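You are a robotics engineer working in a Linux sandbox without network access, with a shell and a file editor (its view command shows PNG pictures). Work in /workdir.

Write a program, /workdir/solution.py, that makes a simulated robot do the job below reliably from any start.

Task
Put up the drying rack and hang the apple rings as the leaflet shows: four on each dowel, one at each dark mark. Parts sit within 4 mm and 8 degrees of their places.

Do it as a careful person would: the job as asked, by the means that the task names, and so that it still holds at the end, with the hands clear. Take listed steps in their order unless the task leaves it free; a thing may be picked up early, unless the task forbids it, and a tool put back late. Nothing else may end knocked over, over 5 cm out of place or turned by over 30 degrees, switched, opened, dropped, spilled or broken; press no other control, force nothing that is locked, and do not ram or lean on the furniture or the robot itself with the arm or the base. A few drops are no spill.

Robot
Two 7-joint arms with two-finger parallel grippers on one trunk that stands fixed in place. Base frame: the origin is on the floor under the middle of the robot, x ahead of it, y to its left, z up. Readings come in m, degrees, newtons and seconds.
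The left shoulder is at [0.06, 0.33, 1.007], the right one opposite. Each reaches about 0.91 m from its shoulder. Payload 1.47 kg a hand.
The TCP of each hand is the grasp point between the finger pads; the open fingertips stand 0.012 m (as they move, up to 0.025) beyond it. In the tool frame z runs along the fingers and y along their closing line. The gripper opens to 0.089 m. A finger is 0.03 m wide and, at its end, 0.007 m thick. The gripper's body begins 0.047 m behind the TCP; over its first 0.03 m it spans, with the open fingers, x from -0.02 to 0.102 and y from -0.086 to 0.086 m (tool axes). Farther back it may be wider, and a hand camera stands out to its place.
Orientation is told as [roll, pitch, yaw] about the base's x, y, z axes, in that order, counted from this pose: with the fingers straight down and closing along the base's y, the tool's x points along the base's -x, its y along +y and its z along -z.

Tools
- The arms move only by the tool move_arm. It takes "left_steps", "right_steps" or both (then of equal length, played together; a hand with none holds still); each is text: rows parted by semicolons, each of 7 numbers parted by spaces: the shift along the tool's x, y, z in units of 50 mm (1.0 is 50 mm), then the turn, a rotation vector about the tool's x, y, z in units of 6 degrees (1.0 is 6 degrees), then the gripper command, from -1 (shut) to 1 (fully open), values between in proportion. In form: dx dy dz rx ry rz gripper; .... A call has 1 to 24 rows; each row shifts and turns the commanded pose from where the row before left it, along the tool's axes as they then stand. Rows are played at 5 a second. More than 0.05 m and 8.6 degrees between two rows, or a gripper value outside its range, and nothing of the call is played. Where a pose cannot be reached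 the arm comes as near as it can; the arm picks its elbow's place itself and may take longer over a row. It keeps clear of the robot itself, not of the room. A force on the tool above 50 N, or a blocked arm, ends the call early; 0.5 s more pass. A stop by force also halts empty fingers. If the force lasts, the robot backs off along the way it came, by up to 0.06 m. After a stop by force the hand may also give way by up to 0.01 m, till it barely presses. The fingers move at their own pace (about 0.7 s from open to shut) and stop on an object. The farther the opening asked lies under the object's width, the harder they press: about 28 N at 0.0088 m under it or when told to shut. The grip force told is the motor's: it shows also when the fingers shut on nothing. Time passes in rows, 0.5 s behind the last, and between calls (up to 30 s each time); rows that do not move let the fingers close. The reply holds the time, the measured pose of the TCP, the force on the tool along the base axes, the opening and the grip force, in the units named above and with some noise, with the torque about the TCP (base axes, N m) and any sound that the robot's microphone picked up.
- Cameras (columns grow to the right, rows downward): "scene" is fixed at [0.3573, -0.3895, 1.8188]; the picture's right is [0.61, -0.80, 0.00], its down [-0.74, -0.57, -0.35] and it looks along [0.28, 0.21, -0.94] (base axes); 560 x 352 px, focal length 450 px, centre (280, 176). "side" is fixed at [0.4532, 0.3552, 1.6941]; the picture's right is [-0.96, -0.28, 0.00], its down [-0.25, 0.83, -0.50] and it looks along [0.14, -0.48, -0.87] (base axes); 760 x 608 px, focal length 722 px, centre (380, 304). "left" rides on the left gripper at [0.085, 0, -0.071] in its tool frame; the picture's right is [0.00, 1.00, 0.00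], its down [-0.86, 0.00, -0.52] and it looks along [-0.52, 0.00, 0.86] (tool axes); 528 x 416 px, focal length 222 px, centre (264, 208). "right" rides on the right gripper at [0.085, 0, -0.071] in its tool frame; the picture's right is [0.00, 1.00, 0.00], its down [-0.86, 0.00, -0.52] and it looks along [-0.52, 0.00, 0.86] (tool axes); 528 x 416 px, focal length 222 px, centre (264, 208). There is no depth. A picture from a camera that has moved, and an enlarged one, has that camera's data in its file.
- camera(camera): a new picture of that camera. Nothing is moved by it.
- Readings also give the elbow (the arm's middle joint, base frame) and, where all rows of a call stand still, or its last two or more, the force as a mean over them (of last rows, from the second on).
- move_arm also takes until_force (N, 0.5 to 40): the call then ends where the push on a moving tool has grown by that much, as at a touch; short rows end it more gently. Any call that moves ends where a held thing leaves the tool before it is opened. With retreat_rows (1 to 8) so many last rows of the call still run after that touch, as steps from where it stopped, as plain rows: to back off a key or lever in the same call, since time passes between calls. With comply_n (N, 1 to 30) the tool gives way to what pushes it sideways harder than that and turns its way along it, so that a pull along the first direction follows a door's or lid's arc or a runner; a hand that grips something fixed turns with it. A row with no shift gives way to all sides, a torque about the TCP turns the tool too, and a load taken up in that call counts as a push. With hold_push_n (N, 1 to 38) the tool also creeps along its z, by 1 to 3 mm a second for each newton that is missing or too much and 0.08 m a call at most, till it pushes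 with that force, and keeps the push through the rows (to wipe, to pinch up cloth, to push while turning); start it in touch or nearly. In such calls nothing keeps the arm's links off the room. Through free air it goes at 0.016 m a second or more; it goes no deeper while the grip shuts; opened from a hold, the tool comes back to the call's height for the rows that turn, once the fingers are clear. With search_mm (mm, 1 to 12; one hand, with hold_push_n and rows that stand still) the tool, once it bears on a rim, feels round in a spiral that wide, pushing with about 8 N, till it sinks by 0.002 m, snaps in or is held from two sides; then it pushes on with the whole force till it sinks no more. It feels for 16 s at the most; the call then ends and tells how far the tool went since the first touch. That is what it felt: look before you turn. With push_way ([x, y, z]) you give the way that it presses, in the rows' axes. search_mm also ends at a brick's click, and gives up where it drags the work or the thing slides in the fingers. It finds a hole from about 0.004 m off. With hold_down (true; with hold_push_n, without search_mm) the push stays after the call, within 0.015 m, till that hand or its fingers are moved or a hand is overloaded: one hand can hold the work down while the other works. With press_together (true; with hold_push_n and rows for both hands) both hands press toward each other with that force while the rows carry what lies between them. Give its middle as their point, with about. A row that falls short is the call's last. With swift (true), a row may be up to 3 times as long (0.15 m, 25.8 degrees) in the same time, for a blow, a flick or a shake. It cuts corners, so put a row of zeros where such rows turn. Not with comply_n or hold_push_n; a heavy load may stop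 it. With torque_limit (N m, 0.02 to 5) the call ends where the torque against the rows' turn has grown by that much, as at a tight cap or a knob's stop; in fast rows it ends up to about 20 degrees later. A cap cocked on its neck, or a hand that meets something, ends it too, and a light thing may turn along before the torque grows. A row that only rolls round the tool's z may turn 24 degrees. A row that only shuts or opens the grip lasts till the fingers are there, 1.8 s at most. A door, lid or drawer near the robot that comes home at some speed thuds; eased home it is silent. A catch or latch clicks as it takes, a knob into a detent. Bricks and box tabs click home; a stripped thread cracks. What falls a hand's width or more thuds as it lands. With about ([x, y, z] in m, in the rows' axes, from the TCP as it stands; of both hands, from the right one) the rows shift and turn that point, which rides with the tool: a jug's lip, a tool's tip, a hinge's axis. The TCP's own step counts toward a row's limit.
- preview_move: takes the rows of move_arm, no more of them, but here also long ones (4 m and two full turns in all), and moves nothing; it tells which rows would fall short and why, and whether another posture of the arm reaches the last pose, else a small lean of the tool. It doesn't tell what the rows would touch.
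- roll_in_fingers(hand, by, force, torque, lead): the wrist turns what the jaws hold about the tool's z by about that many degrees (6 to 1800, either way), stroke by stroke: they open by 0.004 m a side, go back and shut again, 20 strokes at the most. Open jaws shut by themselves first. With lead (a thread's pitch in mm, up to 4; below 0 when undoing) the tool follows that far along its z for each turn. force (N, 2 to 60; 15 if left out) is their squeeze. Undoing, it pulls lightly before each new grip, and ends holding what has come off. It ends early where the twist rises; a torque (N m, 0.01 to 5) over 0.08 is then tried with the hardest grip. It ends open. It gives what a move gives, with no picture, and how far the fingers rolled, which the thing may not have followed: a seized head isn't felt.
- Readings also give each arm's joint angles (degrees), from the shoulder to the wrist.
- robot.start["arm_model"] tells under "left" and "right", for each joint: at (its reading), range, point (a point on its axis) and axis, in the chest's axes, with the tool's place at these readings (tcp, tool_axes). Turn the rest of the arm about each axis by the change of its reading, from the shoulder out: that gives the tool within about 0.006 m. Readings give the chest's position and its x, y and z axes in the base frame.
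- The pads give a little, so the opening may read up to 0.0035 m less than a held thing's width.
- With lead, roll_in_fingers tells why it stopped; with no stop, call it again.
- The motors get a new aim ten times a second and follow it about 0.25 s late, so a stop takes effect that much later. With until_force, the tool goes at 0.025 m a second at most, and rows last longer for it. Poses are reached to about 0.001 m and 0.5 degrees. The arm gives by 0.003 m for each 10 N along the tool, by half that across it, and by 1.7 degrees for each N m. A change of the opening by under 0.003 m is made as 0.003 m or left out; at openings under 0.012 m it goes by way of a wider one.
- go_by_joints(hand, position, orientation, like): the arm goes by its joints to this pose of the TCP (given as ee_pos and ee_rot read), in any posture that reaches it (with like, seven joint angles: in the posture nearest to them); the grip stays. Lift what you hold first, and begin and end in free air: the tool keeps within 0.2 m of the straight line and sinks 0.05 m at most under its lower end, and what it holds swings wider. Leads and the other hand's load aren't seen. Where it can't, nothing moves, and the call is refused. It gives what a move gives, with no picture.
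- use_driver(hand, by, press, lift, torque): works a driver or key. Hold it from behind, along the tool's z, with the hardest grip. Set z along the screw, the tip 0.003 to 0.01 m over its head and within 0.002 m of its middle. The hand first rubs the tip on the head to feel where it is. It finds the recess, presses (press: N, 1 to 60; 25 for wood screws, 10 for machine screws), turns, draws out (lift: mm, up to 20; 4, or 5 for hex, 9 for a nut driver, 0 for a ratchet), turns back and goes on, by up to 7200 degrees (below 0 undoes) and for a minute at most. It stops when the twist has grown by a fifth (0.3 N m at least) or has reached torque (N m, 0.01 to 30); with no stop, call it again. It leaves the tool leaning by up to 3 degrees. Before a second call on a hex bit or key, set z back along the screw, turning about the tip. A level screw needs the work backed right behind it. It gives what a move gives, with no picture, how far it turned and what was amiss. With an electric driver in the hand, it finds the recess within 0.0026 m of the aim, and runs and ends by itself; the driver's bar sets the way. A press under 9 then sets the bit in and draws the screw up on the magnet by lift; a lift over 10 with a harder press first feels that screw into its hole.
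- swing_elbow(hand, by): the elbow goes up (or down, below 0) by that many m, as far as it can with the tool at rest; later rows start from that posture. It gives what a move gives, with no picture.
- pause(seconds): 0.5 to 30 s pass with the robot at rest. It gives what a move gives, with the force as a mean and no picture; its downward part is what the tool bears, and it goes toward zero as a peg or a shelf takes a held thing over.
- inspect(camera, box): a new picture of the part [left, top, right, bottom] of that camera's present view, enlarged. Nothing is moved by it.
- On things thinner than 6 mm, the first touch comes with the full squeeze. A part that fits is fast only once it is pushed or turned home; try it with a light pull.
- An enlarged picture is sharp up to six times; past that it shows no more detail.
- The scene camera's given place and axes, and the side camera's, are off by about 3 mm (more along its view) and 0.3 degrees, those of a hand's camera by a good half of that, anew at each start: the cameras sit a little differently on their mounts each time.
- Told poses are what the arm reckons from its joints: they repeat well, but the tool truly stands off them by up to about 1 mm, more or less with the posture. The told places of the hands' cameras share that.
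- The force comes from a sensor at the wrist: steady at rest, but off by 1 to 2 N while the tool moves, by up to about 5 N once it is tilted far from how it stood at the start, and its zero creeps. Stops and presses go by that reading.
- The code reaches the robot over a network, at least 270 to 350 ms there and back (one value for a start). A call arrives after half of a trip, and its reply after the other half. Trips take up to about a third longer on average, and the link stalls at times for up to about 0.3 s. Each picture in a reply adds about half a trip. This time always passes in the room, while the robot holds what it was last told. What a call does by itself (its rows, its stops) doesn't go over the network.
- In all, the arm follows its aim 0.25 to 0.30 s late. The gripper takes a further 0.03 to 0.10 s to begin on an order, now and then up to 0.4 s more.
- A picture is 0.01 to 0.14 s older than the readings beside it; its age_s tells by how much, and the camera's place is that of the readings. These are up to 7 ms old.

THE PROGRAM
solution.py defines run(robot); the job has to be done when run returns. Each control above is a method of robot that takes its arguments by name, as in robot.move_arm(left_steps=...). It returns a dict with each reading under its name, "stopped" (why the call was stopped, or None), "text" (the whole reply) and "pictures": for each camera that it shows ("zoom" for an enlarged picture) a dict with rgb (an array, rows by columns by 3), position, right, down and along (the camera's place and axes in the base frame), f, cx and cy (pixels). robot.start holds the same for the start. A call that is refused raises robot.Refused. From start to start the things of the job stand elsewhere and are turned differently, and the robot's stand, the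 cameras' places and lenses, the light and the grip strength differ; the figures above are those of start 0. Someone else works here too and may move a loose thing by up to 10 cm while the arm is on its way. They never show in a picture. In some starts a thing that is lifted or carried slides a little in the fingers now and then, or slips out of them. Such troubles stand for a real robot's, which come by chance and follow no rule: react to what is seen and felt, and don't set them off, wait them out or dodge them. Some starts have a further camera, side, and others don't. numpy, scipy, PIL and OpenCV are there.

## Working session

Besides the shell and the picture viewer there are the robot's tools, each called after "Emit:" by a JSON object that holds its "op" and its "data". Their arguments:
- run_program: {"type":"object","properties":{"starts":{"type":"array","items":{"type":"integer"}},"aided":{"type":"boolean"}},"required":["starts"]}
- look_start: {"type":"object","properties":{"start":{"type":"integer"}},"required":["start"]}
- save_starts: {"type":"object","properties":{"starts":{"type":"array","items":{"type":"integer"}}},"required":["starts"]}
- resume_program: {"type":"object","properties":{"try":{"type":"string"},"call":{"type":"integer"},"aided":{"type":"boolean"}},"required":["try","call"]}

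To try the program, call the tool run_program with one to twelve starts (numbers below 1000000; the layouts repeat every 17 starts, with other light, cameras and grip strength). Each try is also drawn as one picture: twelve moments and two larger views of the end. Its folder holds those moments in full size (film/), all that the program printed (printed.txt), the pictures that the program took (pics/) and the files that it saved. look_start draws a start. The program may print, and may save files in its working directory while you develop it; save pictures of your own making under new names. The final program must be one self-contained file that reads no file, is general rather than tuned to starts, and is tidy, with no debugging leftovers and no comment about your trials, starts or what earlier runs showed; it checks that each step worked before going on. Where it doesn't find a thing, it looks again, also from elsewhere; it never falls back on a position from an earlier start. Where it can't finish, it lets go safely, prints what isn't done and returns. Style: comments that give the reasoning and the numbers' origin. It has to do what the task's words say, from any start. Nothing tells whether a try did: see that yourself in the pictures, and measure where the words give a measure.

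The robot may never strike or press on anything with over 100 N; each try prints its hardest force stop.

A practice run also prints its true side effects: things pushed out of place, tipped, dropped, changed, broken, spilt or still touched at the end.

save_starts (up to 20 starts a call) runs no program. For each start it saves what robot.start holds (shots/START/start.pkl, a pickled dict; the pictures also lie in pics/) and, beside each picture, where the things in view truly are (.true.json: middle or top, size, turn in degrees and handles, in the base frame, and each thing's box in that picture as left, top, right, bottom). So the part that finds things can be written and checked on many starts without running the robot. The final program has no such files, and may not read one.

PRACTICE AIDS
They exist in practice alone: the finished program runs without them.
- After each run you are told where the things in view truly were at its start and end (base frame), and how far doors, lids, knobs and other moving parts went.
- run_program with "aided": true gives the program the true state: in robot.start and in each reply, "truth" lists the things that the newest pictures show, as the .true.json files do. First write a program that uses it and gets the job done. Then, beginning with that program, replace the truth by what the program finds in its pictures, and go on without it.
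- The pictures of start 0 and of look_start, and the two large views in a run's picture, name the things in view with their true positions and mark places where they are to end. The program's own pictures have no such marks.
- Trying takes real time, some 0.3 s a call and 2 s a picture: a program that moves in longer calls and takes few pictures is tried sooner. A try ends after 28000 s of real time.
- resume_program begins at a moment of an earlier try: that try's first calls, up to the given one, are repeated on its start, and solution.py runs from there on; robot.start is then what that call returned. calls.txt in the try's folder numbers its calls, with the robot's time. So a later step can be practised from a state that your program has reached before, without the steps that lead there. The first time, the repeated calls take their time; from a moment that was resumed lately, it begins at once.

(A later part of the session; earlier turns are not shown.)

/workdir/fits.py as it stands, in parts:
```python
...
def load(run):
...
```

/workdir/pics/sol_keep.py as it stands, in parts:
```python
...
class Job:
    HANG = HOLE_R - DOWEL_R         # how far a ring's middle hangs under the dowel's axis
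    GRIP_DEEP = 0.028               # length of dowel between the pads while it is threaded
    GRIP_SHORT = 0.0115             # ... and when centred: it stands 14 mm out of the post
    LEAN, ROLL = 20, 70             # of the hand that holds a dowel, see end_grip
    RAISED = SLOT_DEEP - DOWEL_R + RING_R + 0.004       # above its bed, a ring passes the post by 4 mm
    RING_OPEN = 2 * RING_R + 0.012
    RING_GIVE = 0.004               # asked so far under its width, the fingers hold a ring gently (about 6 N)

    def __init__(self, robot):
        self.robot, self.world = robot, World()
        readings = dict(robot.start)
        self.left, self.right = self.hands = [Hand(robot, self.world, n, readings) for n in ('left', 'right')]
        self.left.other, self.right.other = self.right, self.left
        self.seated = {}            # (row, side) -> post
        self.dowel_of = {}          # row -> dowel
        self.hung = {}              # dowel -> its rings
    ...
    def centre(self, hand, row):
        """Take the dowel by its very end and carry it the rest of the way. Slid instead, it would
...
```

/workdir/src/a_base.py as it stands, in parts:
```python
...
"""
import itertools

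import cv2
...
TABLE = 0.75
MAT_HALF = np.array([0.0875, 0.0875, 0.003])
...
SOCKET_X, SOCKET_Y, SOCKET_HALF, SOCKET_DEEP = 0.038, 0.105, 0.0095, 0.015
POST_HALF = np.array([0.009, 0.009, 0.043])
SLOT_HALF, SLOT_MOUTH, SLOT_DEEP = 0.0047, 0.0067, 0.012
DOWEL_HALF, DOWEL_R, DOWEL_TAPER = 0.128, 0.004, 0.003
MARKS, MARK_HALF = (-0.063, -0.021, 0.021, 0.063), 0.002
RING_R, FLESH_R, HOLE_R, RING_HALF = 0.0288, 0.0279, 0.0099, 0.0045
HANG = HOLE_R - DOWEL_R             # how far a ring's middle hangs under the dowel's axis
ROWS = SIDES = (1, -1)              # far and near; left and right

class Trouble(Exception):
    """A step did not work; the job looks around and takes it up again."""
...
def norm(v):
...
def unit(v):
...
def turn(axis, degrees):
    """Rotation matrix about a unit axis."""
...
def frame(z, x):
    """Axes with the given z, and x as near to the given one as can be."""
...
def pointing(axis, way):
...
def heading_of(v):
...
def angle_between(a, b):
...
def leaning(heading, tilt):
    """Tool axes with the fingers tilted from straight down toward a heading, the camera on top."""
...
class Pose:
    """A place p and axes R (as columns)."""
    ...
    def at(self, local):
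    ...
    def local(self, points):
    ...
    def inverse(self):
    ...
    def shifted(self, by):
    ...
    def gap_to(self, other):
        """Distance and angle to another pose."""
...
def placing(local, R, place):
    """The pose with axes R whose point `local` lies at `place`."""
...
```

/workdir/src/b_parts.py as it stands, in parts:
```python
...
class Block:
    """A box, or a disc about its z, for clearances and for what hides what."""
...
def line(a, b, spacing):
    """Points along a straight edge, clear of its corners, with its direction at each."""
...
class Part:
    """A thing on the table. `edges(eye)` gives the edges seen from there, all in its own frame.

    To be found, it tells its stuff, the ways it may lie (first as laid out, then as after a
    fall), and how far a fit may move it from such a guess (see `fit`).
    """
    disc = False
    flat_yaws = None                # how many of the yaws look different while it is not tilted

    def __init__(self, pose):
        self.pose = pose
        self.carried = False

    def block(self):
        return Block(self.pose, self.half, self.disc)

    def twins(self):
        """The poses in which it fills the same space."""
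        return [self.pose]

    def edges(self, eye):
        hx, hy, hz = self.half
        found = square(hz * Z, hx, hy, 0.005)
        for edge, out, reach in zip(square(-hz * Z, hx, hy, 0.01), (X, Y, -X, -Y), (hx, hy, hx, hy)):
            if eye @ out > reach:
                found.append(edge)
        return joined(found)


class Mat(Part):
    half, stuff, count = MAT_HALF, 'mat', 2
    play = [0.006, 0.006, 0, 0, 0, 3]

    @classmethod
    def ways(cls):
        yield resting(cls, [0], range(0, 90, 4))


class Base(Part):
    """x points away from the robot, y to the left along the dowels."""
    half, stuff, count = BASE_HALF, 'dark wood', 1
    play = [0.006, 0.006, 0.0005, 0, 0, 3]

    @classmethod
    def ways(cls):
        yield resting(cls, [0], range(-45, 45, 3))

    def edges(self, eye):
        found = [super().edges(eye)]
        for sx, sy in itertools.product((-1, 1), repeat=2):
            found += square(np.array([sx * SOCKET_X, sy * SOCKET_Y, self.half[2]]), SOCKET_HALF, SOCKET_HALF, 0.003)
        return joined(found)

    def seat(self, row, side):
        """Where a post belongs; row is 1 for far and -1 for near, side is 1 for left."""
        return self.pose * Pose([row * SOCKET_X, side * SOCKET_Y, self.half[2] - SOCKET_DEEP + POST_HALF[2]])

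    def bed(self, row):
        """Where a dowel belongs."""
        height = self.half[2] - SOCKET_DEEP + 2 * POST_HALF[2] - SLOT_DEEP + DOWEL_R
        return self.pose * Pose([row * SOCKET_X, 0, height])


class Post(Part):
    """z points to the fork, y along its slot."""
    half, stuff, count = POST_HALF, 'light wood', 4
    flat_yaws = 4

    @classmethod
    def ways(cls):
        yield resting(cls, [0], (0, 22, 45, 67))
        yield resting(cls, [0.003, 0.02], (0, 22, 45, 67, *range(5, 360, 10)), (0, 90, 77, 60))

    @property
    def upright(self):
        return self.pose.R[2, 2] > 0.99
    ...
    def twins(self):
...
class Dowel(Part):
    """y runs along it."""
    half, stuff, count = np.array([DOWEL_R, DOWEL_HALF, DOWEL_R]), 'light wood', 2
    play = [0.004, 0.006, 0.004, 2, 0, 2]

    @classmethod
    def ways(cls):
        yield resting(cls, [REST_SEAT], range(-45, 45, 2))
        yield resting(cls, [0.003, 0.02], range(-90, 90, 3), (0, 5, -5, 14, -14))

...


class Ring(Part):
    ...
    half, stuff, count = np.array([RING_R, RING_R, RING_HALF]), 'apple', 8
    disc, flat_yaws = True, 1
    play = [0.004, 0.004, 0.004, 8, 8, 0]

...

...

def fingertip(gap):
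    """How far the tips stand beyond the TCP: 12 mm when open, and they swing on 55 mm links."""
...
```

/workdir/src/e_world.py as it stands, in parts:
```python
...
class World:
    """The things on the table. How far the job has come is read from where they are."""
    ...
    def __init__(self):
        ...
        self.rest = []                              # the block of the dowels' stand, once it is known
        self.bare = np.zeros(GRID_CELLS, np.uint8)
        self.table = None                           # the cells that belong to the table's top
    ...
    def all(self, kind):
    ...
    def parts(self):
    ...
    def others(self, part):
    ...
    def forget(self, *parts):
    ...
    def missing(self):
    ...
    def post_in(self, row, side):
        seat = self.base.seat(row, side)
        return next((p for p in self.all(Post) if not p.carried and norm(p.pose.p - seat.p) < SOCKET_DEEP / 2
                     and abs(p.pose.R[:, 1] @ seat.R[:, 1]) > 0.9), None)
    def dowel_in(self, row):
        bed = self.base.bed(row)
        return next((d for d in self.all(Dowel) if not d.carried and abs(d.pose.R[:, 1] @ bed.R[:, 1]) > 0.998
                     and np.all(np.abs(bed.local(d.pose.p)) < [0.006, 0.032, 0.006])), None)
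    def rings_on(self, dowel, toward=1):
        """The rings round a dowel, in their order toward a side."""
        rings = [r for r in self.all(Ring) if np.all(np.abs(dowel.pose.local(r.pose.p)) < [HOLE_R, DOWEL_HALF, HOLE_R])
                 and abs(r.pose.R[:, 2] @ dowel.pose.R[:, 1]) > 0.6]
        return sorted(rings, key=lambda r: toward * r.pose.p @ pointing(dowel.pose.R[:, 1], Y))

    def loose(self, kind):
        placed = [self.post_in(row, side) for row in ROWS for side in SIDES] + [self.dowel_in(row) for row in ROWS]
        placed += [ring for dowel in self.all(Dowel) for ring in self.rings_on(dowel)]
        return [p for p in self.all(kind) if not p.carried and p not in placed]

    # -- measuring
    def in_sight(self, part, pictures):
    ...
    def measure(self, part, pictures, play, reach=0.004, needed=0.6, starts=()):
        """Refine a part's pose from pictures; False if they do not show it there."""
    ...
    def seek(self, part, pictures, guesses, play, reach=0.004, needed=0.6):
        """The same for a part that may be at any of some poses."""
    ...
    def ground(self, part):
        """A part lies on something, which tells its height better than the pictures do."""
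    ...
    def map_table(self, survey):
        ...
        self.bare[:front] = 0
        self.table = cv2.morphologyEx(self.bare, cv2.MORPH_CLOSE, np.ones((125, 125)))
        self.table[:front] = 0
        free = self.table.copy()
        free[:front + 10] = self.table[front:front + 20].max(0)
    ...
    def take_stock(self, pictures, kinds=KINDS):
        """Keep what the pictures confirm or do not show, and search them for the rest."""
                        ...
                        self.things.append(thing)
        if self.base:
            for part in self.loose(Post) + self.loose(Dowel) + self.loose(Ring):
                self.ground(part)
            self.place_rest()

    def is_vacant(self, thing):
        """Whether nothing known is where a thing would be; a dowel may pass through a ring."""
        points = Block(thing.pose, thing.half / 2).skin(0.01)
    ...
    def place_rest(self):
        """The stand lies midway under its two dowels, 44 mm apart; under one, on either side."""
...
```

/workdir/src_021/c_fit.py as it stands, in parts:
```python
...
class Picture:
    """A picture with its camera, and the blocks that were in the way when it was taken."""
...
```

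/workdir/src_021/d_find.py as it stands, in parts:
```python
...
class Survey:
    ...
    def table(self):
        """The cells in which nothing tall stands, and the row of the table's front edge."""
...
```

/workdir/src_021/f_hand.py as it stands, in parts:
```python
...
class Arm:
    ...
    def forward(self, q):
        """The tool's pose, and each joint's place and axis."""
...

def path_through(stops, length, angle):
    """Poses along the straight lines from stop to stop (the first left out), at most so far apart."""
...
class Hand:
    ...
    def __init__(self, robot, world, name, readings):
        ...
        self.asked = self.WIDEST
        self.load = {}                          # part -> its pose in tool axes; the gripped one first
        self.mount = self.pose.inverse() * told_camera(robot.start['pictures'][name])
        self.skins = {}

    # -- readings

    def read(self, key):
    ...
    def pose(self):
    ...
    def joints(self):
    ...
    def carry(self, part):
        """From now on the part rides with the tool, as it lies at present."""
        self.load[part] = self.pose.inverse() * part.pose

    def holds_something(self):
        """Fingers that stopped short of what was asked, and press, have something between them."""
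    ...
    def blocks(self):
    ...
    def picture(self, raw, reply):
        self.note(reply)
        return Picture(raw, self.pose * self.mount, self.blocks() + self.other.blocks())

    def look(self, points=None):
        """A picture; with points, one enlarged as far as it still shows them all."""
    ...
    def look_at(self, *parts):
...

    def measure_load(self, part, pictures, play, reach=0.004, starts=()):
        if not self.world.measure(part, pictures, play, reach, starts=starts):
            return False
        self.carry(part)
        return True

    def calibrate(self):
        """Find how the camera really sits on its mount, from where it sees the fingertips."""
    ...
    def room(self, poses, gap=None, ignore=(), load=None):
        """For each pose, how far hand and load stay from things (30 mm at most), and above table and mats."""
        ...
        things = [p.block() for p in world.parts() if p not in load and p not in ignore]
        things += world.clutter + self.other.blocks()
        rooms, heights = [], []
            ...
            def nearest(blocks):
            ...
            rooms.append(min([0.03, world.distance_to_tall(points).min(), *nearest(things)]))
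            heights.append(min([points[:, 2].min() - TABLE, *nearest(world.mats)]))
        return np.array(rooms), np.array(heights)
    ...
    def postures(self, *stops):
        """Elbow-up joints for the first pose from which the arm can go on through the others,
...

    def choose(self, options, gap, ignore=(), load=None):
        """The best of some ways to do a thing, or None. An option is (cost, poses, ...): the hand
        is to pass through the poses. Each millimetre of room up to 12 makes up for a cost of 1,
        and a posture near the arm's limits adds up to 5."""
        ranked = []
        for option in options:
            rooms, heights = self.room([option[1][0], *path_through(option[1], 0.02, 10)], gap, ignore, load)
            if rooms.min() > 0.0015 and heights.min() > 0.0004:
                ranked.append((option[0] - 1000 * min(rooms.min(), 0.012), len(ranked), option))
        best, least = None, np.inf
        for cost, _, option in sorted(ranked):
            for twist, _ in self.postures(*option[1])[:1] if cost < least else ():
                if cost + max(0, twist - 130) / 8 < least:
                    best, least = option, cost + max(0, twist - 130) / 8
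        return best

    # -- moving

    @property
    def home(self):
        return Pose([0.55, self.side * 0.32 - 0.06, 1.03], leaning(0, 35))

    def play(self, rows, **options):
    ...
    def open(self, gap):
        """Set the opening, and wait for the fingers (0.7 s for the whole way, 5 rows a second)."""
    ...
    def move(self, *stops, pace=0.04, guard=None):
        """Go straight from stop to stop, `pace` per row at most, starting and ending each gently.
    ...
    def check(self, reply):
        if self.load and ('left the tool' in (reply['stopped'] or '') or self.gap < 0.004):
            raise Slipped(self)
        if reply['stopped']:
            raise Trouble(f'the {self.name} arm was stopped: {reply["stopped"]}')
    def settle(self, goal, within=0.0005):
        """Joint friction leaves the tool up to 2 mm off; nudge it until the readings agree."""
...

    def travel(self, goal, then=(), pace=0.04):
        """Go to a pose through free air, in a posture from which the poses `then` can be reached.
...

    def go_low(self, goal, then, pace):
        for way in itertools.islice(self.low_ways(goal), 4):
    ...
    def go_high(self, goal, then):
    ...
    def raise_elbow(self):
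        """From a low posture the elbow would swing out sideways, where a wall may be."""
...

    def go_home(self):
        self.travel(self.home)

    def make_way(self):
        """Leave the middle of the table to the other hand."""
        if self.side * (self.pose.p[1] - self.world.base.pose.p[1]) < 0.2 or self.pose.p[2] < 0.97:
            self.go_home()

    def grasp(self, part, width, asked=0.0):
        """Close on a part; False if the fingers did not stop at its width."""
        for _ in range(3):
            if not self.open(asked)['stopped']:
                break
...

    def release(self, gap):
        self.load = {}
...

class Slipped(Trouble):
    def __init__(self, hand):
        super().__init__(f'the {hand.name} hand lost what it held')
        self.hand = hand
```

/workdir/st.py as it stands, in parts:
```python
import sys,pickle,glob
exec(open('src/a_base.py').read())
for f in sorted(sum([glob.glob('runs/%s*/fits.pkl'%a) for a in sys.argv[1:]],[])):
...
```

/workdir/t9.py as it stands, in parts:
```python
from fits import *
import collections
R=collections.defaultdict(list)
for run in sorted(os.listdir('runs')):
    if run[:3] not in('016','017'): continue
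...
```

View /workdir/pics/a.png

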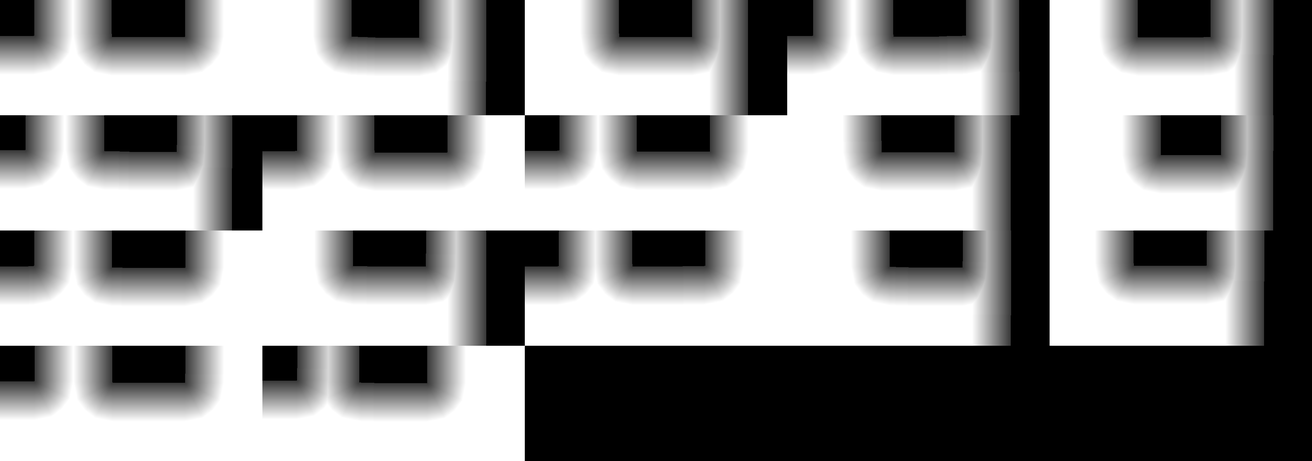

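```bash
cd /workdir && python - <<'E'
def sub(path,*pairs):
    s=open(path).read()
    for a,b in pairs:
        assert s.count(a)==1,(path,a,s.count(a))
        s=s.replace(a,b)
    open(path,'w').write(s)
sub('src/a_base.py',("import itertools\n","import collections\nimport itertools\n"))
sub('src/b_parts.py',("    play = [0.006, 0.006, 0.0005, 0, 0, 3]","    play = [0.006, 0.006, 0, 0, 0, 3]"),
 ("    flat_yaws = 4\n","    width, opening, squeezed = 2 * POST_HALF[0], 0.028, 0\n    flat_yaws = 4\n"),
 ("    play = [0.004, 0.006, 0.004, 2, 0, 2]","    width, opening, squeezed = 2 * DOWEL_R, 0.018, 0\n    play = [0.004, 0.006, 0.004, 2, 0, 2]"),
 ("    disc, flat_yaws = True, 1\n","    width, opening, squeezed = 2 * RING_R, 2 * RING_R + 0.012, 2 * RING_R - RING_GIVE\n    disc, flat_yaws = True, 1\n"),
 ("""    fall), and how far a fit may move it from such a guess (see `fit`).
""","""    fall), and how far a fit may move it from such a guess (see `fit`). To be taken, it tells its
    width, and the openings to ask for before and during the grip.
"""))
sub('src/a_base.py',("ROWS = SIDES","RING_GIVE = 0.004                   # asked so far under its width, the fingers hold a ring gently (about 6 N)\nROWS = SIDES"))
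sub('src/e_world.py',
("        self.table = cv2.morphologyEx(self.bare, cv2.MORPH_CLOSE, np.ones((125, 125)))\n        self.table[:front] = 0\n",
 "        self.table = cv2.morphologyEx(np.pad(self.bare, 125), cv2.MORPH_CLOSE, np.ones((125, 125)))[125:-125, 125:-125]\n"),
("if not p.carried and norm(p.pose.p - seat.p)","if norm(p.pose.p - seat.p)"),
("if not d.carried and abs(d.pose.R","if abs(d.pose.R"),
("""        rings = [r for r in self.all(Ring) if np.all(np.abs(dowel.pose.local(r.pose.p)) < [HOLE_R, DOWEL_HALF, HOLE_R])
""","""        rings = [r for r in self.all(Ring) if dowel.block().distance(r.pose.p) < HOLE_R
"""),
("""    def loose(self, kind):
        placed = [self.post_in(row, side) for row in ROWS for side in SIDES] + [self.dowel_in(row) for row in ROWS]
        placed += [ring for dowel in self.all(Dowel) for ring in self.rings_on(dowel)]
        return [p for p in self.all(kind) if not p.carried and p not in placed]
""","""    def placed(self):
        rings = [ring for dowel in self.all(Dowel) for ring in self.rings_on(dowel)]
        if not self.base:
            return rings
        return rings + [self.post_in(row, side) for row in ROWS for side in SIDES] + [self.dowel_in(row) for row in ROWS]

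    def loose(self, kind):
        placed = self.placed()
        return [p for p in self.all(kind) if not p.carried and p not in placed]
"""),
("""        if self.base:
            for part in self.loose(Post) + self.loose(Dowel) + self.loose(Ring):
                self.ground(part)
            self.place_rest()
""","""        for part in self.loose(Post) + self.loose(Dowel) + self.loose(Ring):
            self.ground(part)
        self.place_rest()
        if self.base:
            self.middle = self.base.pose.p
"""),
("        self.bare = np.zeros(","        self.middle = np.array([0.7, 0, TABLE])     # of the work: straight ahead until the base is seen\n        self.bare = np.zeros("))
sub('src/f_hand.py',
("def path_through(","""# One way to do a thing: the hand passes through the stops. `onward()` gives the poses that it must
# be able to reach afterwards, or None if there are none that would do.
Option = collections.namedtuple('Option', 'cost stops part onward', defaults=(None, tuple))


def path_through("""),
("        self.skins = {}\n","        self.skins = {}\n        self.failed = []                        # poses at which something went wrong\n"),
("        self.load[part] = self.pose.inverse() * part.pose\n","""        self.load[part], part.carried = self.pose.inverse() * part.pose, True

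    def unload(self, *parts):
        for part in parts or list(self.load):
            self.load.pop(part, None)
            part.carried = False
"""),
("""        return Picture(raw, self.pose * self.mount, self.blocks() + self.other.blocks())
""","""        joints = self.other.arm.forward(self.other.joints)[1]
        links = [Block(Pose((a + b) / 2, frame(b - a, X + 0.01)), [0.06, 0.06, norm(b - a) / 2 + 0.04])
                 for a, b in ((joints[3], joints[4]), (joints[4], joints[6]))]
        return Picture(raw, self.pose * self.mount, self.blocks() + self.other.blocks() + links)
"""),
("""    def measure_load(self, part, pictures, play, reach=0.004, starts=()):
        if not self.world.measure(part, pictures, play, reach, starts=starts):
            return False
        self.carry(part)
        return True
""","""    def measure_grip(self, pictures, play, reach=0.004, starts=()):
        \"\"\"See how the held part sits. Between the pads it can only slide, and swing about the closing line.\"\"\"
        world, part, tool = self.world, self.held, self.pose
        riders = {p: part.pose.inverse() * p.pose for p in self.load}
        if not world.measure(part, pictures, play, reach, starts=starts):
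            pads, slides = tool.at(fingertip(self.gap) * Z), (0, -0.004, 0.004, -0.008, 0.008)
            slid = [part.pose.turned(turn(tool.R[:, 1], a), pads).shifted(tool.R @ [x, 0, z])
                    for a, x, z in itertools.product(range(-15, 16, 3), slides, slides)]
            if not world.seek(part, pictures, slid, play, reach, needed=0.7):
                return False
        for rider, place in riders.items():
            rider.pose = part.pose * place
            self.carry(rider)
        return True
"""),
("things += world.clutter + self.other.blocks()","things += world.rest + self.other.blocks()\n        mats = [m.block() for m in world.all(Mat)]"),
("*nearest(world.mats)","*nearest(mats)"),
("""        return Pose([0.55, self.side * 0.32 - 0.06, 1.03], leaning(0, 35))
""","""        return self.viewpoint(-0.17, 0.32)

    def viewpoint(self, ahead, aside, height=0.28):
        \"\"\"A pose for looking down on the table, from the middle of the work; the elbow keeps off a wall.\"\"\"
        x, y, _ = self.world.middle + [ahead, self.side * aside, 0]
        return Pose([x, np.clip(y, -0.42, 0.42), TABLE + height], leaning(0, 35))
"""),
("""        if self.side * (self.pose.p[1] - self.world.base.pose.p[1]) < 0.2 or self.pose.p[2] < 0.97:
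            self.go_home()
""","""        if not self.load and (self.side * (self.pose.p - self.world.middle)[1] < 0.2 or self.pose.p[2] < 0.97):
            self.travel(self.home)

    def back_off(self):
        \"\"\"Leave wherever the empty hand is by the clearest way: up, back along the fingers, or between.\"\"\"
        here = self.pose
        ways = [here.shifted(0.05 * unit(a * Z - b * here.R[:, 2])) for a, b in ((1, 0), (1, 1), (0, 1))]
        way = max(ways, key=lambda w: np.minimum(self.room(path_through([here, w], 0.005, 5))[0], 0.005).sum())
        self.move(way, pace=0.01, guard=6)
"""),
("""    def go_home(self):
        self.travel(self.home)

""",""),
("""    def grasp(self, part, width, asked=0.0):
        \"\"\"Close on a part; False if the fingers did not stop at its width.\"\"\"
        for _ in range(3):
""","""    def grasp(self, part, width=None):
        \"\"\"Close on a part; False if the fingers did not stop at its width.\"\"\"
        width = width or part.width
        asked = width - RING_GIVE if type(part) is Ring else 0
        for _ in range(3):
"""),
("""        self.load = {}
        self.open(gap)
""","""        self.unload()
        self.open(gap)
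"""),
("""            raise Slipped(self)
""","""            raise Trouble(f'the {self.name} hand lost what it held')
"""),
("""

class Slipped(Trouble):
    def __init__(self, hand):
        super().__init__(f'the {hand.name} hand lost what it held')
        self.hand = hand
""",""))
s=open('src/f_hand.py').read()
a=s.index("    def choose(self");b=s.index("    # -- moving")
s=s[:a]+'''    def choose(self, options, gap, ignore=(), load=None):
        """The best of some options, or None. Each millimetre of room up to 12 makes up for a cost
        of 1, a posture near the arm's limits adds up to 5, and so does each like try that failed."""
        best, least = None, np.inf
        for option in sorted(options, key=lambda o: o.cost):
            if option.cost - 12 >= least:
                break
            stops = option.stops
            rooms, heights = self.room([stops[0], *path_through(stops, 0.02, 10)], gap, [option.part, *ignore], load)
            alike = sum(np.all(np.less(stops[-1].gap_to(pose), (0.03, 7))) for pose in self.failed)
            cost = option.cost - 1000 * min(rooms.min(), 0.012) + 5 * alike
            if cost < least and rooms.min() > 0.0015 and heights.min() > 0.0004 and self.postures(*stops):
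                onward = option.onward()
                for twist, _ in self.postures(*stops, *onward)[:1] if onward is not None else ():
                    if cost + max(0, twist - 130) / 8 < least:
                        best, least = option, cost + max(0, twist - 130) / 8
        return best

'''+s[b:]
open('src/f_hand.py','w').write(s)
sub('src/b_parts.py',("width, opening, squeezed = 2 * POST_HALF[0], 0.028, 0","width, opening = 2 * POST_HALF[0], 0.028"),("width, opening, squeezed = 2 * DOWEL_R, 0.018, 0","width, opening = 2 * DOWEL_R, 0.018"),
("width, opening, squeezed = 2 * RING_R, 2 * RING_R + 0.012, 2 * RING_R - RING_GIVE","width, opening = 2 * RING_R, 2 * RING_R + 0.012"),("the openings to ask for before and during the grip","the opening with which the fingers come"))
E
cat > src/g_job.py <<'E'
# ---------------------------------------------------------------- the job

def up_and_near(along, roll):
    """The direction square to a level axis, rolled from straight up toward the robot."""
    near = unit(np.cross(along, Z))
    near *= -np.sign(near[0])
    return np.cos(np.radians(roll)) * unit(Z - along * along[2]) + np.sin(np.radians(roll)) * near


def from_above(grip):
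    return [grip.shifted(0.06 * Z), grip]


class Job:
    GRIP_DEEP = 0.028               # length of dowel between the pads while it is threaded
    GRIP_SHORT = 0.0115             # ... and when centred: it stands 14 mm out of the post
    LEAN, ROLL = 20, 70             # of the hand that holds a dowel, see end_grip
    RAISED = SLOT_DEEP - DOWEL_R + RING_R + 0.004       # above its bed, a ring passes the post by 4 mm
    # Places to look from (ahead, aside, height), round by round as long as something is missing.
    VIEWPOINTS = (((-0.06, 0.22, 0.28), (-0.19, 0.06, 0.28), (-0.22, 0.32, 0.28)),
                  ((-0.04, 0.36, 0.24), (-0.06, 0.08, 0.24), (-0.24, 0.16, 0.22)),
                  ((-0.14, 0.38, 0.2), (-0.14, 0.2, 0.2), (-0.12, -0.08, 0.3)))

    def __init__(self, robot):
        self.robot, self.world = robot, World()
        readings = dict(robot.start)
        self.left, self.right = self.hands = [Hand(robot, self.world, n, readings) for n in ('left', 'right')]
        self.left.other, self.right.other = self.right, self.left
        self.trued = set()          # the rows that have been set right
        self.faults = None          # what the last look at the whole rack found
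        self.setbacks = 0           # troubles since a step last worked

    def hand_on(self, side):
        return self.left if side > 0 else self.right

    def do(self):
        action = self.look_around
        for _ in range(80):         # the job has 20 steps
            try:
                action()
                if action == self.step:
                    self.setbacks = 0
                action = self.step
            except (Trouble, self.robot.Refused) as trouble:
                print(trouble)
                self.setbacks += 1
                action = self.recover if self.world.table is not None else self.look_around
            if self.faults == [] or self.setbacks > 6:
                break
        self.finish()

    def step(self):
        """Do the next thing in the leaflet's order."""
        world = self.world
        if not world.base:
            raise Trouble('the base is not to be seen')
        for side, row in itertools.product(SIDES, ROWS):
            if not world.post_in(row, side):
                return self.set_post(row, side)
        for row in ROWS:
            if row not in self.trued:
                return self.work_on_row(row, self.hand_on(-row))
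        self.look_over_rack()

    def work_on_row(self, row, holder):
        world, threader = self.world, holder.other
        dowel = holder.held or world.dowel_in(row)
        rings = world.rings_on(dowel, threader.side) if dowel else []
        wanted = len(rings) < len(MARKS) and (threader.load or world.loose(Ring))
        if not holder.load:
            if not dowel:
                return self.take_dowel(holder, row)
            return self.lift_dowel(holder, row) if wanted else self.true_row(holder, row)
        for ring, mark in zip(rings, MARKS):
            place = self.hanging(dowel, threader.side * mark)
            if norm(ring.pose.p - place.p) > 0.008 and not threader.load:       # it slipped on the way in
                self.move_hung_ring(threader, dowel, ring, place.p)
                return self.look_at_hung_ring(threader, row, ring)
        if not wanted:
            return self.lay(holder, row)
        if threader.load or self.take_ring(threader, row, MARKS[len(rings)]):
            self.thread(threader, row, MARKS[len(rings)])

    # -- looking round, and starting afresh after a trouble

    def look_around(self):
        for hand in self.hands:
            hand.raise_elbow()
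        for hand in self.hands:
            for aside in (0.3, 0.25, 0.35):
                hand.travel(hand.viewpoint(-0.1, aside))
                if hand.calibrate():
                    break
        pictures = [hand.look() for hand in self.hands]
        self.world.take_stock(pictures, [Base])
        self.survey(pictures)

    def survey(self, pictures):
        """Let the free hands look over the table until everything is accounted for."""
        for viewpoints in self.VIEWPOINTS:
            for hand in (h for h in self.hands if not h.load):
                hand.other.make_way()
                for viewpoint in viewpoints:
                    if hand.go(hand.viewpoint(*viewpoint)):
                        pictures.append(hand.look())
            self.world.take_stock(pictures)
            if not set(self.world.missing()) - {Mat}:
                break

    def recover(self):
        """Find out what the hands really hold and where everything is now."""
        world = self.world
        self.faults = None
        for hand in sorted(self.hands, key=lambda h: type(h.held) is Dowel):
            part = hand.held
            if type(part) is not Dowel:
                hand.failed.append(hand.pose)
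            if part and not hand.still_holds():
                lost = list(hand.load)
                hand.release(part.opening)
                hand.back_off()
                world.forget(*lost)
            elif part and part in world.placed():
                hand.release(hand.gap + 0.012)
                hand.back_off()
            elif not part and hand.pose.p[2] < Hand.CRUISE + 0.03:
                hand.open(min(max(hand.gap + 0.01, hand.asked), Hand.WIDEST))
                hand.back_off()
        self.survey([hand.look() for hand in self.hands])
        for hand in self.hands:
            if type(hand.held) is Dowel:
                for ring in world.rings_on(hand.held):
                    hand.carry(ring)
            elif hand.held and self.setbacks in (2, 4):     # this grip leads nowhere
                self.set_down(hand)
        self.trued &= {row for row in ROWS if world.base and world.dowel_in(row)
                       and len(world.rings_on(world.dowel_in(row))) == len(MARKS)}

    def finish(self):
        """Put down what is still held, take the hands away and tell what is not done."""
        for hand in sorted(self.hands, key=lambda h: type(h.held) is Dowel):
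            try:
                if type(hand.held) is Dowel:
                    self.lay(hand, -hand.side)
                elif hand.held:
                    self.set_down(hand)
            except (Trouble, self.robot.Refused):
                hand.move(hand.pose.shifted(-0.12 * Z), guard=3) if hand.load else None
                hand.release(Hand.WIDEST / 2 + hand.gap / 2)
                hand.back_off()
            hand.go(hand.home)
        if self.faults != []:
            print('not done:', '; '.join(self.faults or self.missing_in_rack() or ['the rack is not checked']))

    def missing_in_rack(self):
        world, names = self.world, {1: 'far', -1: 'near'}
        if not world.base:
            return ['the base was not found']
        found = [f'a {names[row]} post is missing' for row in ROWS for side in SIDES if not world.post_in(row, side)]
        for row in ROWS:
            dowel = world.dowel_in(row)
            if not dowel or len(world.rings_on(dowel)) < len(MARKS):
                found.append(f'the {names[row]} dowel ' + ('lacks rings' if dowel else 'is not in its forks'))
        return found

    def find_base_again(self, pictures):
        world = self.world
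        if world.in_sight(world.base, pictures) and not world.measure(world.base, pictures, [0.003, 0.003, 0.0005, 0, 0, 1]):
            raise Trouble('the base is not where it was')

    # -- taking and putting down

    def pick(self, hand, parts, grips):
        """Take one of some parts of a kind by the best of its `grips(part)`; False if none will do."""
        hand.other.make_way()
        choice = parts and hand.choose([o for part in parts for o in grips(part)], parts[0].opening)
        if not choice:
            return False
        part = choice.part
        hand.open(part.opening)
        hand.travel(choice.stops[0], then=[*choice.stops[1:], *choice.onward()])
        self.look_closely(hand, part)
        # That choice was made from afar. Make it anew, keeping the hand's turn if that can be.
        choice = hand.choose([o._replace(cost=o.cost + hand.pose.gap_to(o.stops[0])[1]) for o in grips(part)], part.opening)
        if not choice:
            return self.pick(hand, [p for p in parts if p is not part], grips)
        above, grip = choice.stops
        if hand.pose.gap_to(above)[1] > 8:
            hand.travel(above, then=[grip, *choice.onward()])
        hand.move(grip.shifted(0.022 * Z))
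        hand.settle(grip.shifted(0.022 * Z), 0.001)
        if not hand.move(grip, guard=3.5) and hand.pose.gap_to(grip)[0] > 0.003:
            raise Trouble('the hand met something on its way down')
        if type(part) is not Ring:
            hand.settle(grip, 0.0008)
        # The pads draw the part to their middle, and square a post.
        lying = hand.pose.inverse() * part.pose
        if type(part) is Post:
            lying.R = frame(lying.R[:, 2] * [1, 0, 1], np.cross(lying.R[:, 2], Y) * np.sign(np.cross(lying.R[:, 2], Y) @ lying.R[:, 0])
                            if abs(lying.R[1, 1]) > 0.7 else Y * np.sign(lying.R[1, 0]))
        if type(part) is not Dowel:
            part.pose = hand.pose * Pose(lying.p * [1, 0, 1], lying.R)
        riders = self.world.rings_on(part) if type(part) is Dowel else []
        if not hand.grasp(part):
            raise Trouble('the fingers missed')
        for ring in riders:
            hand.carry(ring)
        hand.move(hand.pose.shifted({Post: 0.012, Ring: 0.02, Dowel: 0.025}[type(part)] * Z), pace=0.01)
        return True

    def look_closely(self, hand, part):
        """Measure a loose part from just above. One picture tells its height poorly, so it is set on the ground."""
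        world, pictures = self.world, [hand.look_at(part)]
        play = np.array(part.play) * 0.7
        level = part.pose.R[2] ** 2
        for height in (0.001, 0.0003):
            play[:3] = np.minimum(play[:3], height * level + 0.004 * (1 - level))
            if type(part) is Dowel:
                play[3:] = 0, 0, 1
            if not world.seek(part, pictures, part.twins(), play):
                world.forget(part)
                raise Trouble('a part is not where it was')
            world.ground(part)

    def fetch(self, hand, kind, grips):
        """Take a part that lies awkwardly by any grip, and put it down properly for a hand."""
        for taker in (hand, hand.other):
            if not taker.load and self.pick(taker, self.world.loose(kind), grips):
                return self.set_down(taker, hand.side)
        raise Trouble(f'no {kind.__name__.lower()} can be taken')

    def set_down(self, hand, side=None):
        """Stand a post up, or lay a ring flat, on a clear and even spot beside the rack."""
        world, part = self.world, hand.held
        hand.measure_grip([hand.look_at(part)], [0.001, 0.001, 0.001, 2, 2, 2])
        held = hand.load[part]
        up = held.R[:, 2] if type(part) is Post else pointing(held.R[:, 2], -Z)

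        def options():
            for x, y in itertools.product(np.arange(-0.16, 0.05, 0.025), np.arange(0.18, 0.35, 0.025)):
                spot = (world.middle + [x, (side or hand.side) * y, 0]) * [1, 1, 0] + (TABLE + 0.003) * Z
                on_mat = min([1, *(np.abs(m.pose.local(spot)[:2]).max() - MAT_HALF[0] for m in world.all(Mat))])
                clear = min([0.06, *(b.distance(spot) - part.half[0] for b in world.others(part) + world.rest)])
                if abs(on_mat) > part.half[0] + 0.006 and clear > 0.015:
                    for heading in range(-180, 180, 30):
                        R = turn(Z, heading) @ frame(up, Z + 0.3 * X).T
                        tool = placing(held.p, R, spot + (part.half[2] + 2 * MAT_HALF[2] * (on_mat < 0)) * Z)
                        if type(part) is Ring or abs((R @ held.R)[1, 1]) > 0.8:        # the slot as in the rack
                            yield Option(abs(heading) / 30 - 200 * clear + 20 * norm(tool.p - hand.pose.p),
                                         [tool.shifted(0.025 * Z), tool])
        choice = hand.choose(options(), part.opening)
        if not choice:
            raise Trouble('there is no room to put a part down')
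        above, tool = choice.stops
        hand.travel(above, then=[tool], pace=0.02)
        hand.move(tool.shifted(-0.006 * Z), pace=0.003, guard=2.5)
        hand.release(part.opening)
        world.ground(part)
        hand.back_off()

    # -- posts

    def seated_tool(self, grip, seat):
        """The tool's pose when the post that it holds so is in its seat, with the hand on the near side."""
        tools = [seat * Pose(np.zeros(3), turn(Z, a)) * grip.inverse() for a in (0, 180)]
        return max(tools, key=lambda tool: tool.R[:, 2] @ seat.R[:, 0])

    def set_post(self, row, side):
        world, hand = self.world, self.hand_on(side)
        seat = world.base.seat(row, side)

        def grips(post):
            """Pads on the two slotted faces, 13 mm under the top; tilted, the arm reaches the far sockets."""
            heading = heading_of(pointing(post.pose.R[:, 0], X))
            aside = side * world.base.pose.local(post.pose.p)[1]
            for tilt in (35, 42, 28, 21, 50) if post.upright else ():
                grip = placing([-0.003, 0, 0.012], leaning(heading, tilt), post.pose.at((POST_HALF[2] - 0.013) * Z))
                tool = self.seated_tool(grip.inverse() * post.pose, seat)
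                for twist, _ in hand.postures(*from_above(grip), tool.shifted(0.03 * Z), tool)[:1]:
                    # The inner post first: it would stand in the way of the outer one.
                    cost = abs(tilt - 35) / 5 + max(0, twist - 70) / 10 + 100 * (aside < 0) + 50 * abs(aside)
                    yield Option(cost, from_above(grip), post, lambda tool=tool: [tool.shifted(0.03 * Z), tool])

        def any_grips(post):
            """Also for a fallen one: 25 mm under its top, the pads' corner 7 mm past its axis."""
            for roll, tilt in itertools.product((0, 90, 180, 270), (55, -55, 70, -70, 40)):
                R = post.pose.R @ leaning(roll, tilt)
                across = post.pose.R @ turn(Z, roll) @ X * np.sign(tilt)
                grip = placing([0.015 * np.sign(R[:, 0] @ across), 0, fingertip(post.width)], R,
                               post.pose.at((POST_HALF[2] - 0.03) * Z) + 0.007 * across)
                if R[2, 2] < -0.5:
                    yield Option(abs(tilt - 55) / 30 + 20 * post.upright + 50 * norm(post.pose.p - seat.p), from_above(grip), post)
        if hand.other.load:
            self.set_down(hand.other)
        elif hand.load or self.pick(hand, [p for p in world.loose(Post) if self.is_for(p, side)], grips):
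            self.insert(hand, row, side)
        else:
            self.fetch(hand, Post, any_grips)

    def is_for(self, part, side):
        return side * (part.pose.p - self.world.middle)[1] > -0.3

    def insert(self, hand, row, side):
        world, post = self.world, hand.held

        def tool(height):
            return self.seated_tool(hand.load[post], world.base.seat(row, side)).shifted(height * Z)
        hand.travel(tool(SOCKET_DEEP + 0.012), then=[tool(0)], pace=0.02)
        for attempt in range(3):
            if not hand.measure_grip([hand.look_at(post)], [0.002, 0.0003, 0.001, 0.2, 2, 0.2]):
                raise Trouble('the post sits badly in the fingers')
            self.find_base_again([hand.look(world.base.seat(row, side).at([[0.05, -0.06, -0.03], [-0.09, 0.06, -0.03]]))])
            hand.move(tool(SOCKET_DEEP + 0.005), pace=0.01)
            hand.settle(tool(SOCKET_DEEP + 0.005))
            hand.move(tool(-0.006), pace=0.003, guard=5)
            if attempt and not world.post_in(row, side):
                hand.feel_down()
            if world.post_in(row, side):
                break
            hand.move(tool(SOCKET_DEEP + 0.012), pace=0.01)
        else:
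            raise Trouble('the post does not go in')
        hand.release(post.opening)
        post.pose = world.base.seat(row, side)
        hand.move(hand.pose.shifted(0.06 * Z), pace=0.02)
        if not world.measure(post, [hand.look_at(post)], [0.001, 0.001, 0.001, 1, 1, 2]):
            world.forget(post)
            raise Trouble('the post is not in its socket')

    # -- dowels

    def end_grip(self, dowel_pose, side, deep, roll, sunk=0.002):
        """The tool's pose with the last `deep` of the dowel's end on that side between the pads.

        The hand leans away from the rings, to leave room for the other one and for the posts.
        Rolled toward the robot, its pads lie above and below the dowel: they then bear the rings'
        lever by pressure, while friction alone lets the dowel sag at about 0.07 N m (four rings).
        """
        inward = pointing(dowel_pose.R[:, 1], -side * Y)
        out = up_and_near(inward, roll)
        R = frame(np.sin(np.radians(self.LEAN)) * inward - np.cos(np.radians(self.LEAN)) * out, inward)
        corner = dowel_pose.p + (deep - DOWEL_HALF) * inward - sunk * out
        return placing([0.015, 0, fingertip(2 * DOWEL_R)], R, corner)

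    def over_bed(self, holder, row, height):
        """A dowel's place over its forks, still 16 mm toward the holder, whose pads cover that much too much of it."""
        return self.world.base.bed(row) * Pose([0, holder.side * (self.GRIP_DEEP - self.GRIP_SHORT), height])

    def holding_at(self, holder, grip, place, roll=ROLL):
        """The pose of a hand that holds a dowel so and has it at a place, rolled toward the robot."""
        along = pointing(grip.R[:, 1], X)
        inward = pointing(place.R[:, 1], -holder.side * Y)
        return placing(grip.p, frame(inward, up_and_near(inward, roll)) @ frame(along, -Z).T, place.p)

    def hanging(self, dowel, toward_left):
        along = pointing(dowel.pose.R[:, 1], Y)
        return Pose(dowel.pose.p + toward_left * along - HANG * Z, frame(along, Z))

    def take_dowel(self, holder, row):
        def grips(dowel):
            for roll, sunk in itertools.product((0, 10, 20, 30), (0.002, 0.0005)):
                grip = self.end_grip(dowel.pose, holder.side, self.GRIP_DEEP, roll, sunk)
                # The farther one first, so that none is carried over the other.
                yield Option(abs(roll - 10) / 10 + (sunk < 0.002) * 2 - 300 * dowel.pose.p[0], from_above(grip), dowel,
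                             lambda grip=grip: self.dowel_way(holder, grip.inverse() * dowel.pose, row))
        if holder.other.load:
            return self.set_down(holder.other)
        if not self.pick(holder, self.world.loose(Dowel), grips):
            raise Trouble('no dowel can be taken')
        stops = self.dowel_way(holder, holder.load[holder.held], row)
        for i, stop in enumerate(stops[:-1]):
            if not holder.go(stop, then=stops[i + 1:], pace=0.02) and i == 2:
                raise Trouble('the dowel cannot be brought to its forks')

    def dowel_way(self, holder, grip, row):
        """Low to the rack, up in front of the near posts, over them to its own, and down."""
        before = self.over_bed(holder, -1, 0) * Pose(-0.03 * X)
        return [*(self.holding_at(holder, grip, before.shifted(h * Z), 20) for h in (-0.03, 0.025)),
                *(self.holding_at(holder, grip, self.over_bed(holder, row, h)) for h in (self.RAISED, 0))]

    def present(self, holder, row, pictures=()):
        """See how the dowel sits in the fingers, and hold it level over its forks."""
        dowel = holder.held
        swung = [dowel.pose.turned(turn(holder.pose.R[:, 1], a), holder.pose.p) for a in (-4, -2, 2, 4)]
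        if not holder.measure_grip([holder.look_at(dowel), *pictures], [0.003, 0.003, 0.003, 1.5, 0, 1.5], 0.006, swung):
            raise Trouble('the dowel sits badly in the fingers')
        station = self.holding_at(holder, holder.load[dowel], self.over_bed(holder, row, self.RAISED))
        ends = [[0, s * DOWEL_HALF, 0] for s in SIDES]
        if norm(dowel.pose.at(ends) - (station * holder.load[dowel]).at(ends)).max() > 0.0015:
            holder.travel(station, pace=0.008)

    def lay(self, holder, row):
        world, viewer, dowel = self.world, holder.other, holder.held

        def tool(height):
            return self.holding_at(holder, holder.load[dowel], self.over_bed(holder, row, height))
        self.overlook(viewer)
        picture = viewer.look_at(world.base, dowel)
        self.find_base_again([picture])
        self.present(holder, row, [picture])
        holder.move(tool(0.013), pace=0.008)
        holder.settle(tool(0.013))
        holder.move(tool(0.0005), pace=0.002, guard=3)
        if not world.dowel_in(row):
            holder.move(tool(self.RAISED), pace=0.008)
            raise Trouble('the dowel does not go into the forks')
        holder.release(dowel.opening)
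        holder.move(holder.pose.shifted(0.04 * holder.side * world.base.pose.R[:, 1]), pace=0.015)

    def shift_of(self, row):
        return self.world.base.bed(row).local(self.world.dowel_in(row).pose.p)[1]

    def grip_in_forks(self, hand, row, deep):
        """Come in from the side and take a dowel's end where it stands out of its post."""
        dowel = self.world.dowel_in(row)
        # 1 mm high, so that the closing fingers lift the dowel rather than press on the post.
        grip = self.end_grip(dowel.pose, hand.side, deep, self.ROLL, 0.004).shifted(0.001 * Z)
        aside = grip.shifted((deep + 0.014) * hand.side * self.world.base.pose.R[:, 1])
        hand.open(dowel.opening)
        hand.travel(aside, then=[grip])
        hand.settle(aside)
        if not hand.move(grip, pace=0.004, guard=3) and hand.pose.gap_to(grip)[0] > 0.003:
            raise Trouble('the hand met something on its way to the dowel')
        hand.settle(grip)
        if not hand.grasp(dowel):
            raise Trouble('the fingers missed the dowel')
        for ring in self.world.rings_on(dowel):
            hand.carry(ring)
        return grip

    def shift_dowel(self, holder, row, goal):
        """Carry a dowel along in its forks by its very end. Slid instead, it would drag the loose posts askew."""
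        along, shift = self.world.base.pose.R[:, 1], self.shift_of(row)
        hand = holder if min(holder.side * shift, holder.side * goal) > -0.004 else holder.other
        grip = self.grip_in_forks(hand, row, self.GRIP_SHORT + min(0, hand.side * shift, hand.side * goal * (hand is holder)))
        there = grip.shifted(((goal if hand is holder else 0) - shift) * along)
        hand.move(grip.shifted(0.002 * Z), there.shifted(0.002 * Z), pace=0.004)
        hand.settle(there.shifted(0.002 * Z))
        hand.move(there.shifted(-0.0005 * Z), pace=0.002, guard=3)
        hand.release(Dowel.opening)
        hand.move(hand.pose.shifted(0.03 * hand.side * along), pace=0.015)

    def lift_dowel(self, holder, row):
        """Take a dowel out of its forks again, to thread the rings that it lacks."""
        if holder.other.load:
            return self.set_down(holder.other)
        self.inspect_row(holder.other, row)
        goal = holder.side * (self.GRIP_DEEP - self.GRIP_SHORT)
        if abs(self.shift_of(row) - goal) > 0.002:
            return self.shift_dowel(holder, row, goal)
        self.grip_in_forks(holder, row, self.GRIP_DEEP)
        holder.move(holder.pose.shifted(self.RAISED * Z), pace=0.006)

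    # -- rings

    def ring_grip(self, ring, up, heading, tilt, sunk):
        """Across the ring, with the pads' lowest corner `sunk` under its middle plane; at a steep
        tilt that corner is just past its centre."""
        axes = frame(up, X + 0.01 * Y) @ turn(Z, heading)
        corner = ring.pose.p + axes @ [0.0015 - 0.014 * max(0, 1 - tilt / 45), 0, -sunk]
        return placing([-0.015, 0, fingertip(ring.width)], axes @ leaning(0, tilt), corner)

    def take_ring(self, hand, row, mark):
        """False if a ring first had to be put where it can be taken."""
        world = self.world

        def farness(ring):
            return 100 * norm(ring.pose.p - self.turning_place(hand))

        def onward(ring, grip):
            held = grip.inverse() * ring.pose
            stops = self.threading(hand, ring, held, row, mark)
            return stops and [self.ring_level(hand, held), *stops]

        def grips(ring):
            """The steep tilt lets the dowel pass the camera later on."""
            for heading, tilt, sunk in itertools.product(range(-75, 76, 15), (57, 52, 46), (0.003, 0.001)):
                grip = self.ring_grip(ring, pointing(ring.pose.R[:, 2], Z), heading, tilt, sunk)
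                cost = farness(ring) + abs(heading + 15 * hand.side) / 20 + (57 - tilt) / 3 + 4 * (sunk < 0.003)
                yield Option(cost, from_above(grip), ring, lambda grip=grip: onward(ring, grip))

        def any_grips(ring):
            for face, heading, tilt in itertools.product((1, -1), range(-180, 180, 15), (0, 20, 35, 50)):
                grip = self.ring_grip(ring, face * ring.pose.R[:, 2], heading, tilt, 0.003)
                if grip.R[2, 2] < -0.5:
                    yield Option(farness(ring) - 2 * grip.R[0, 0], from_above(grip), ring)
        if not self.pick(hand, [r for r in world.loose(Ring) if self.is_for(r, hand.side)], grips):
            self.fetch(hand, Ring, any_grips)
            return False
        held = hand.load[hand.held]
        hand.go(self.ring_level(hand, held), then=self.threading(hand, hand.held, held, row, mark) or (), pace=0.025)
        return True

    def turning_place(self, hand):
        """Where a ring is turned upright: beside the rack, low, and far from the table's edge."""
        return self.world.base.pose.at([0, hand.side * 0.21, 0.045])

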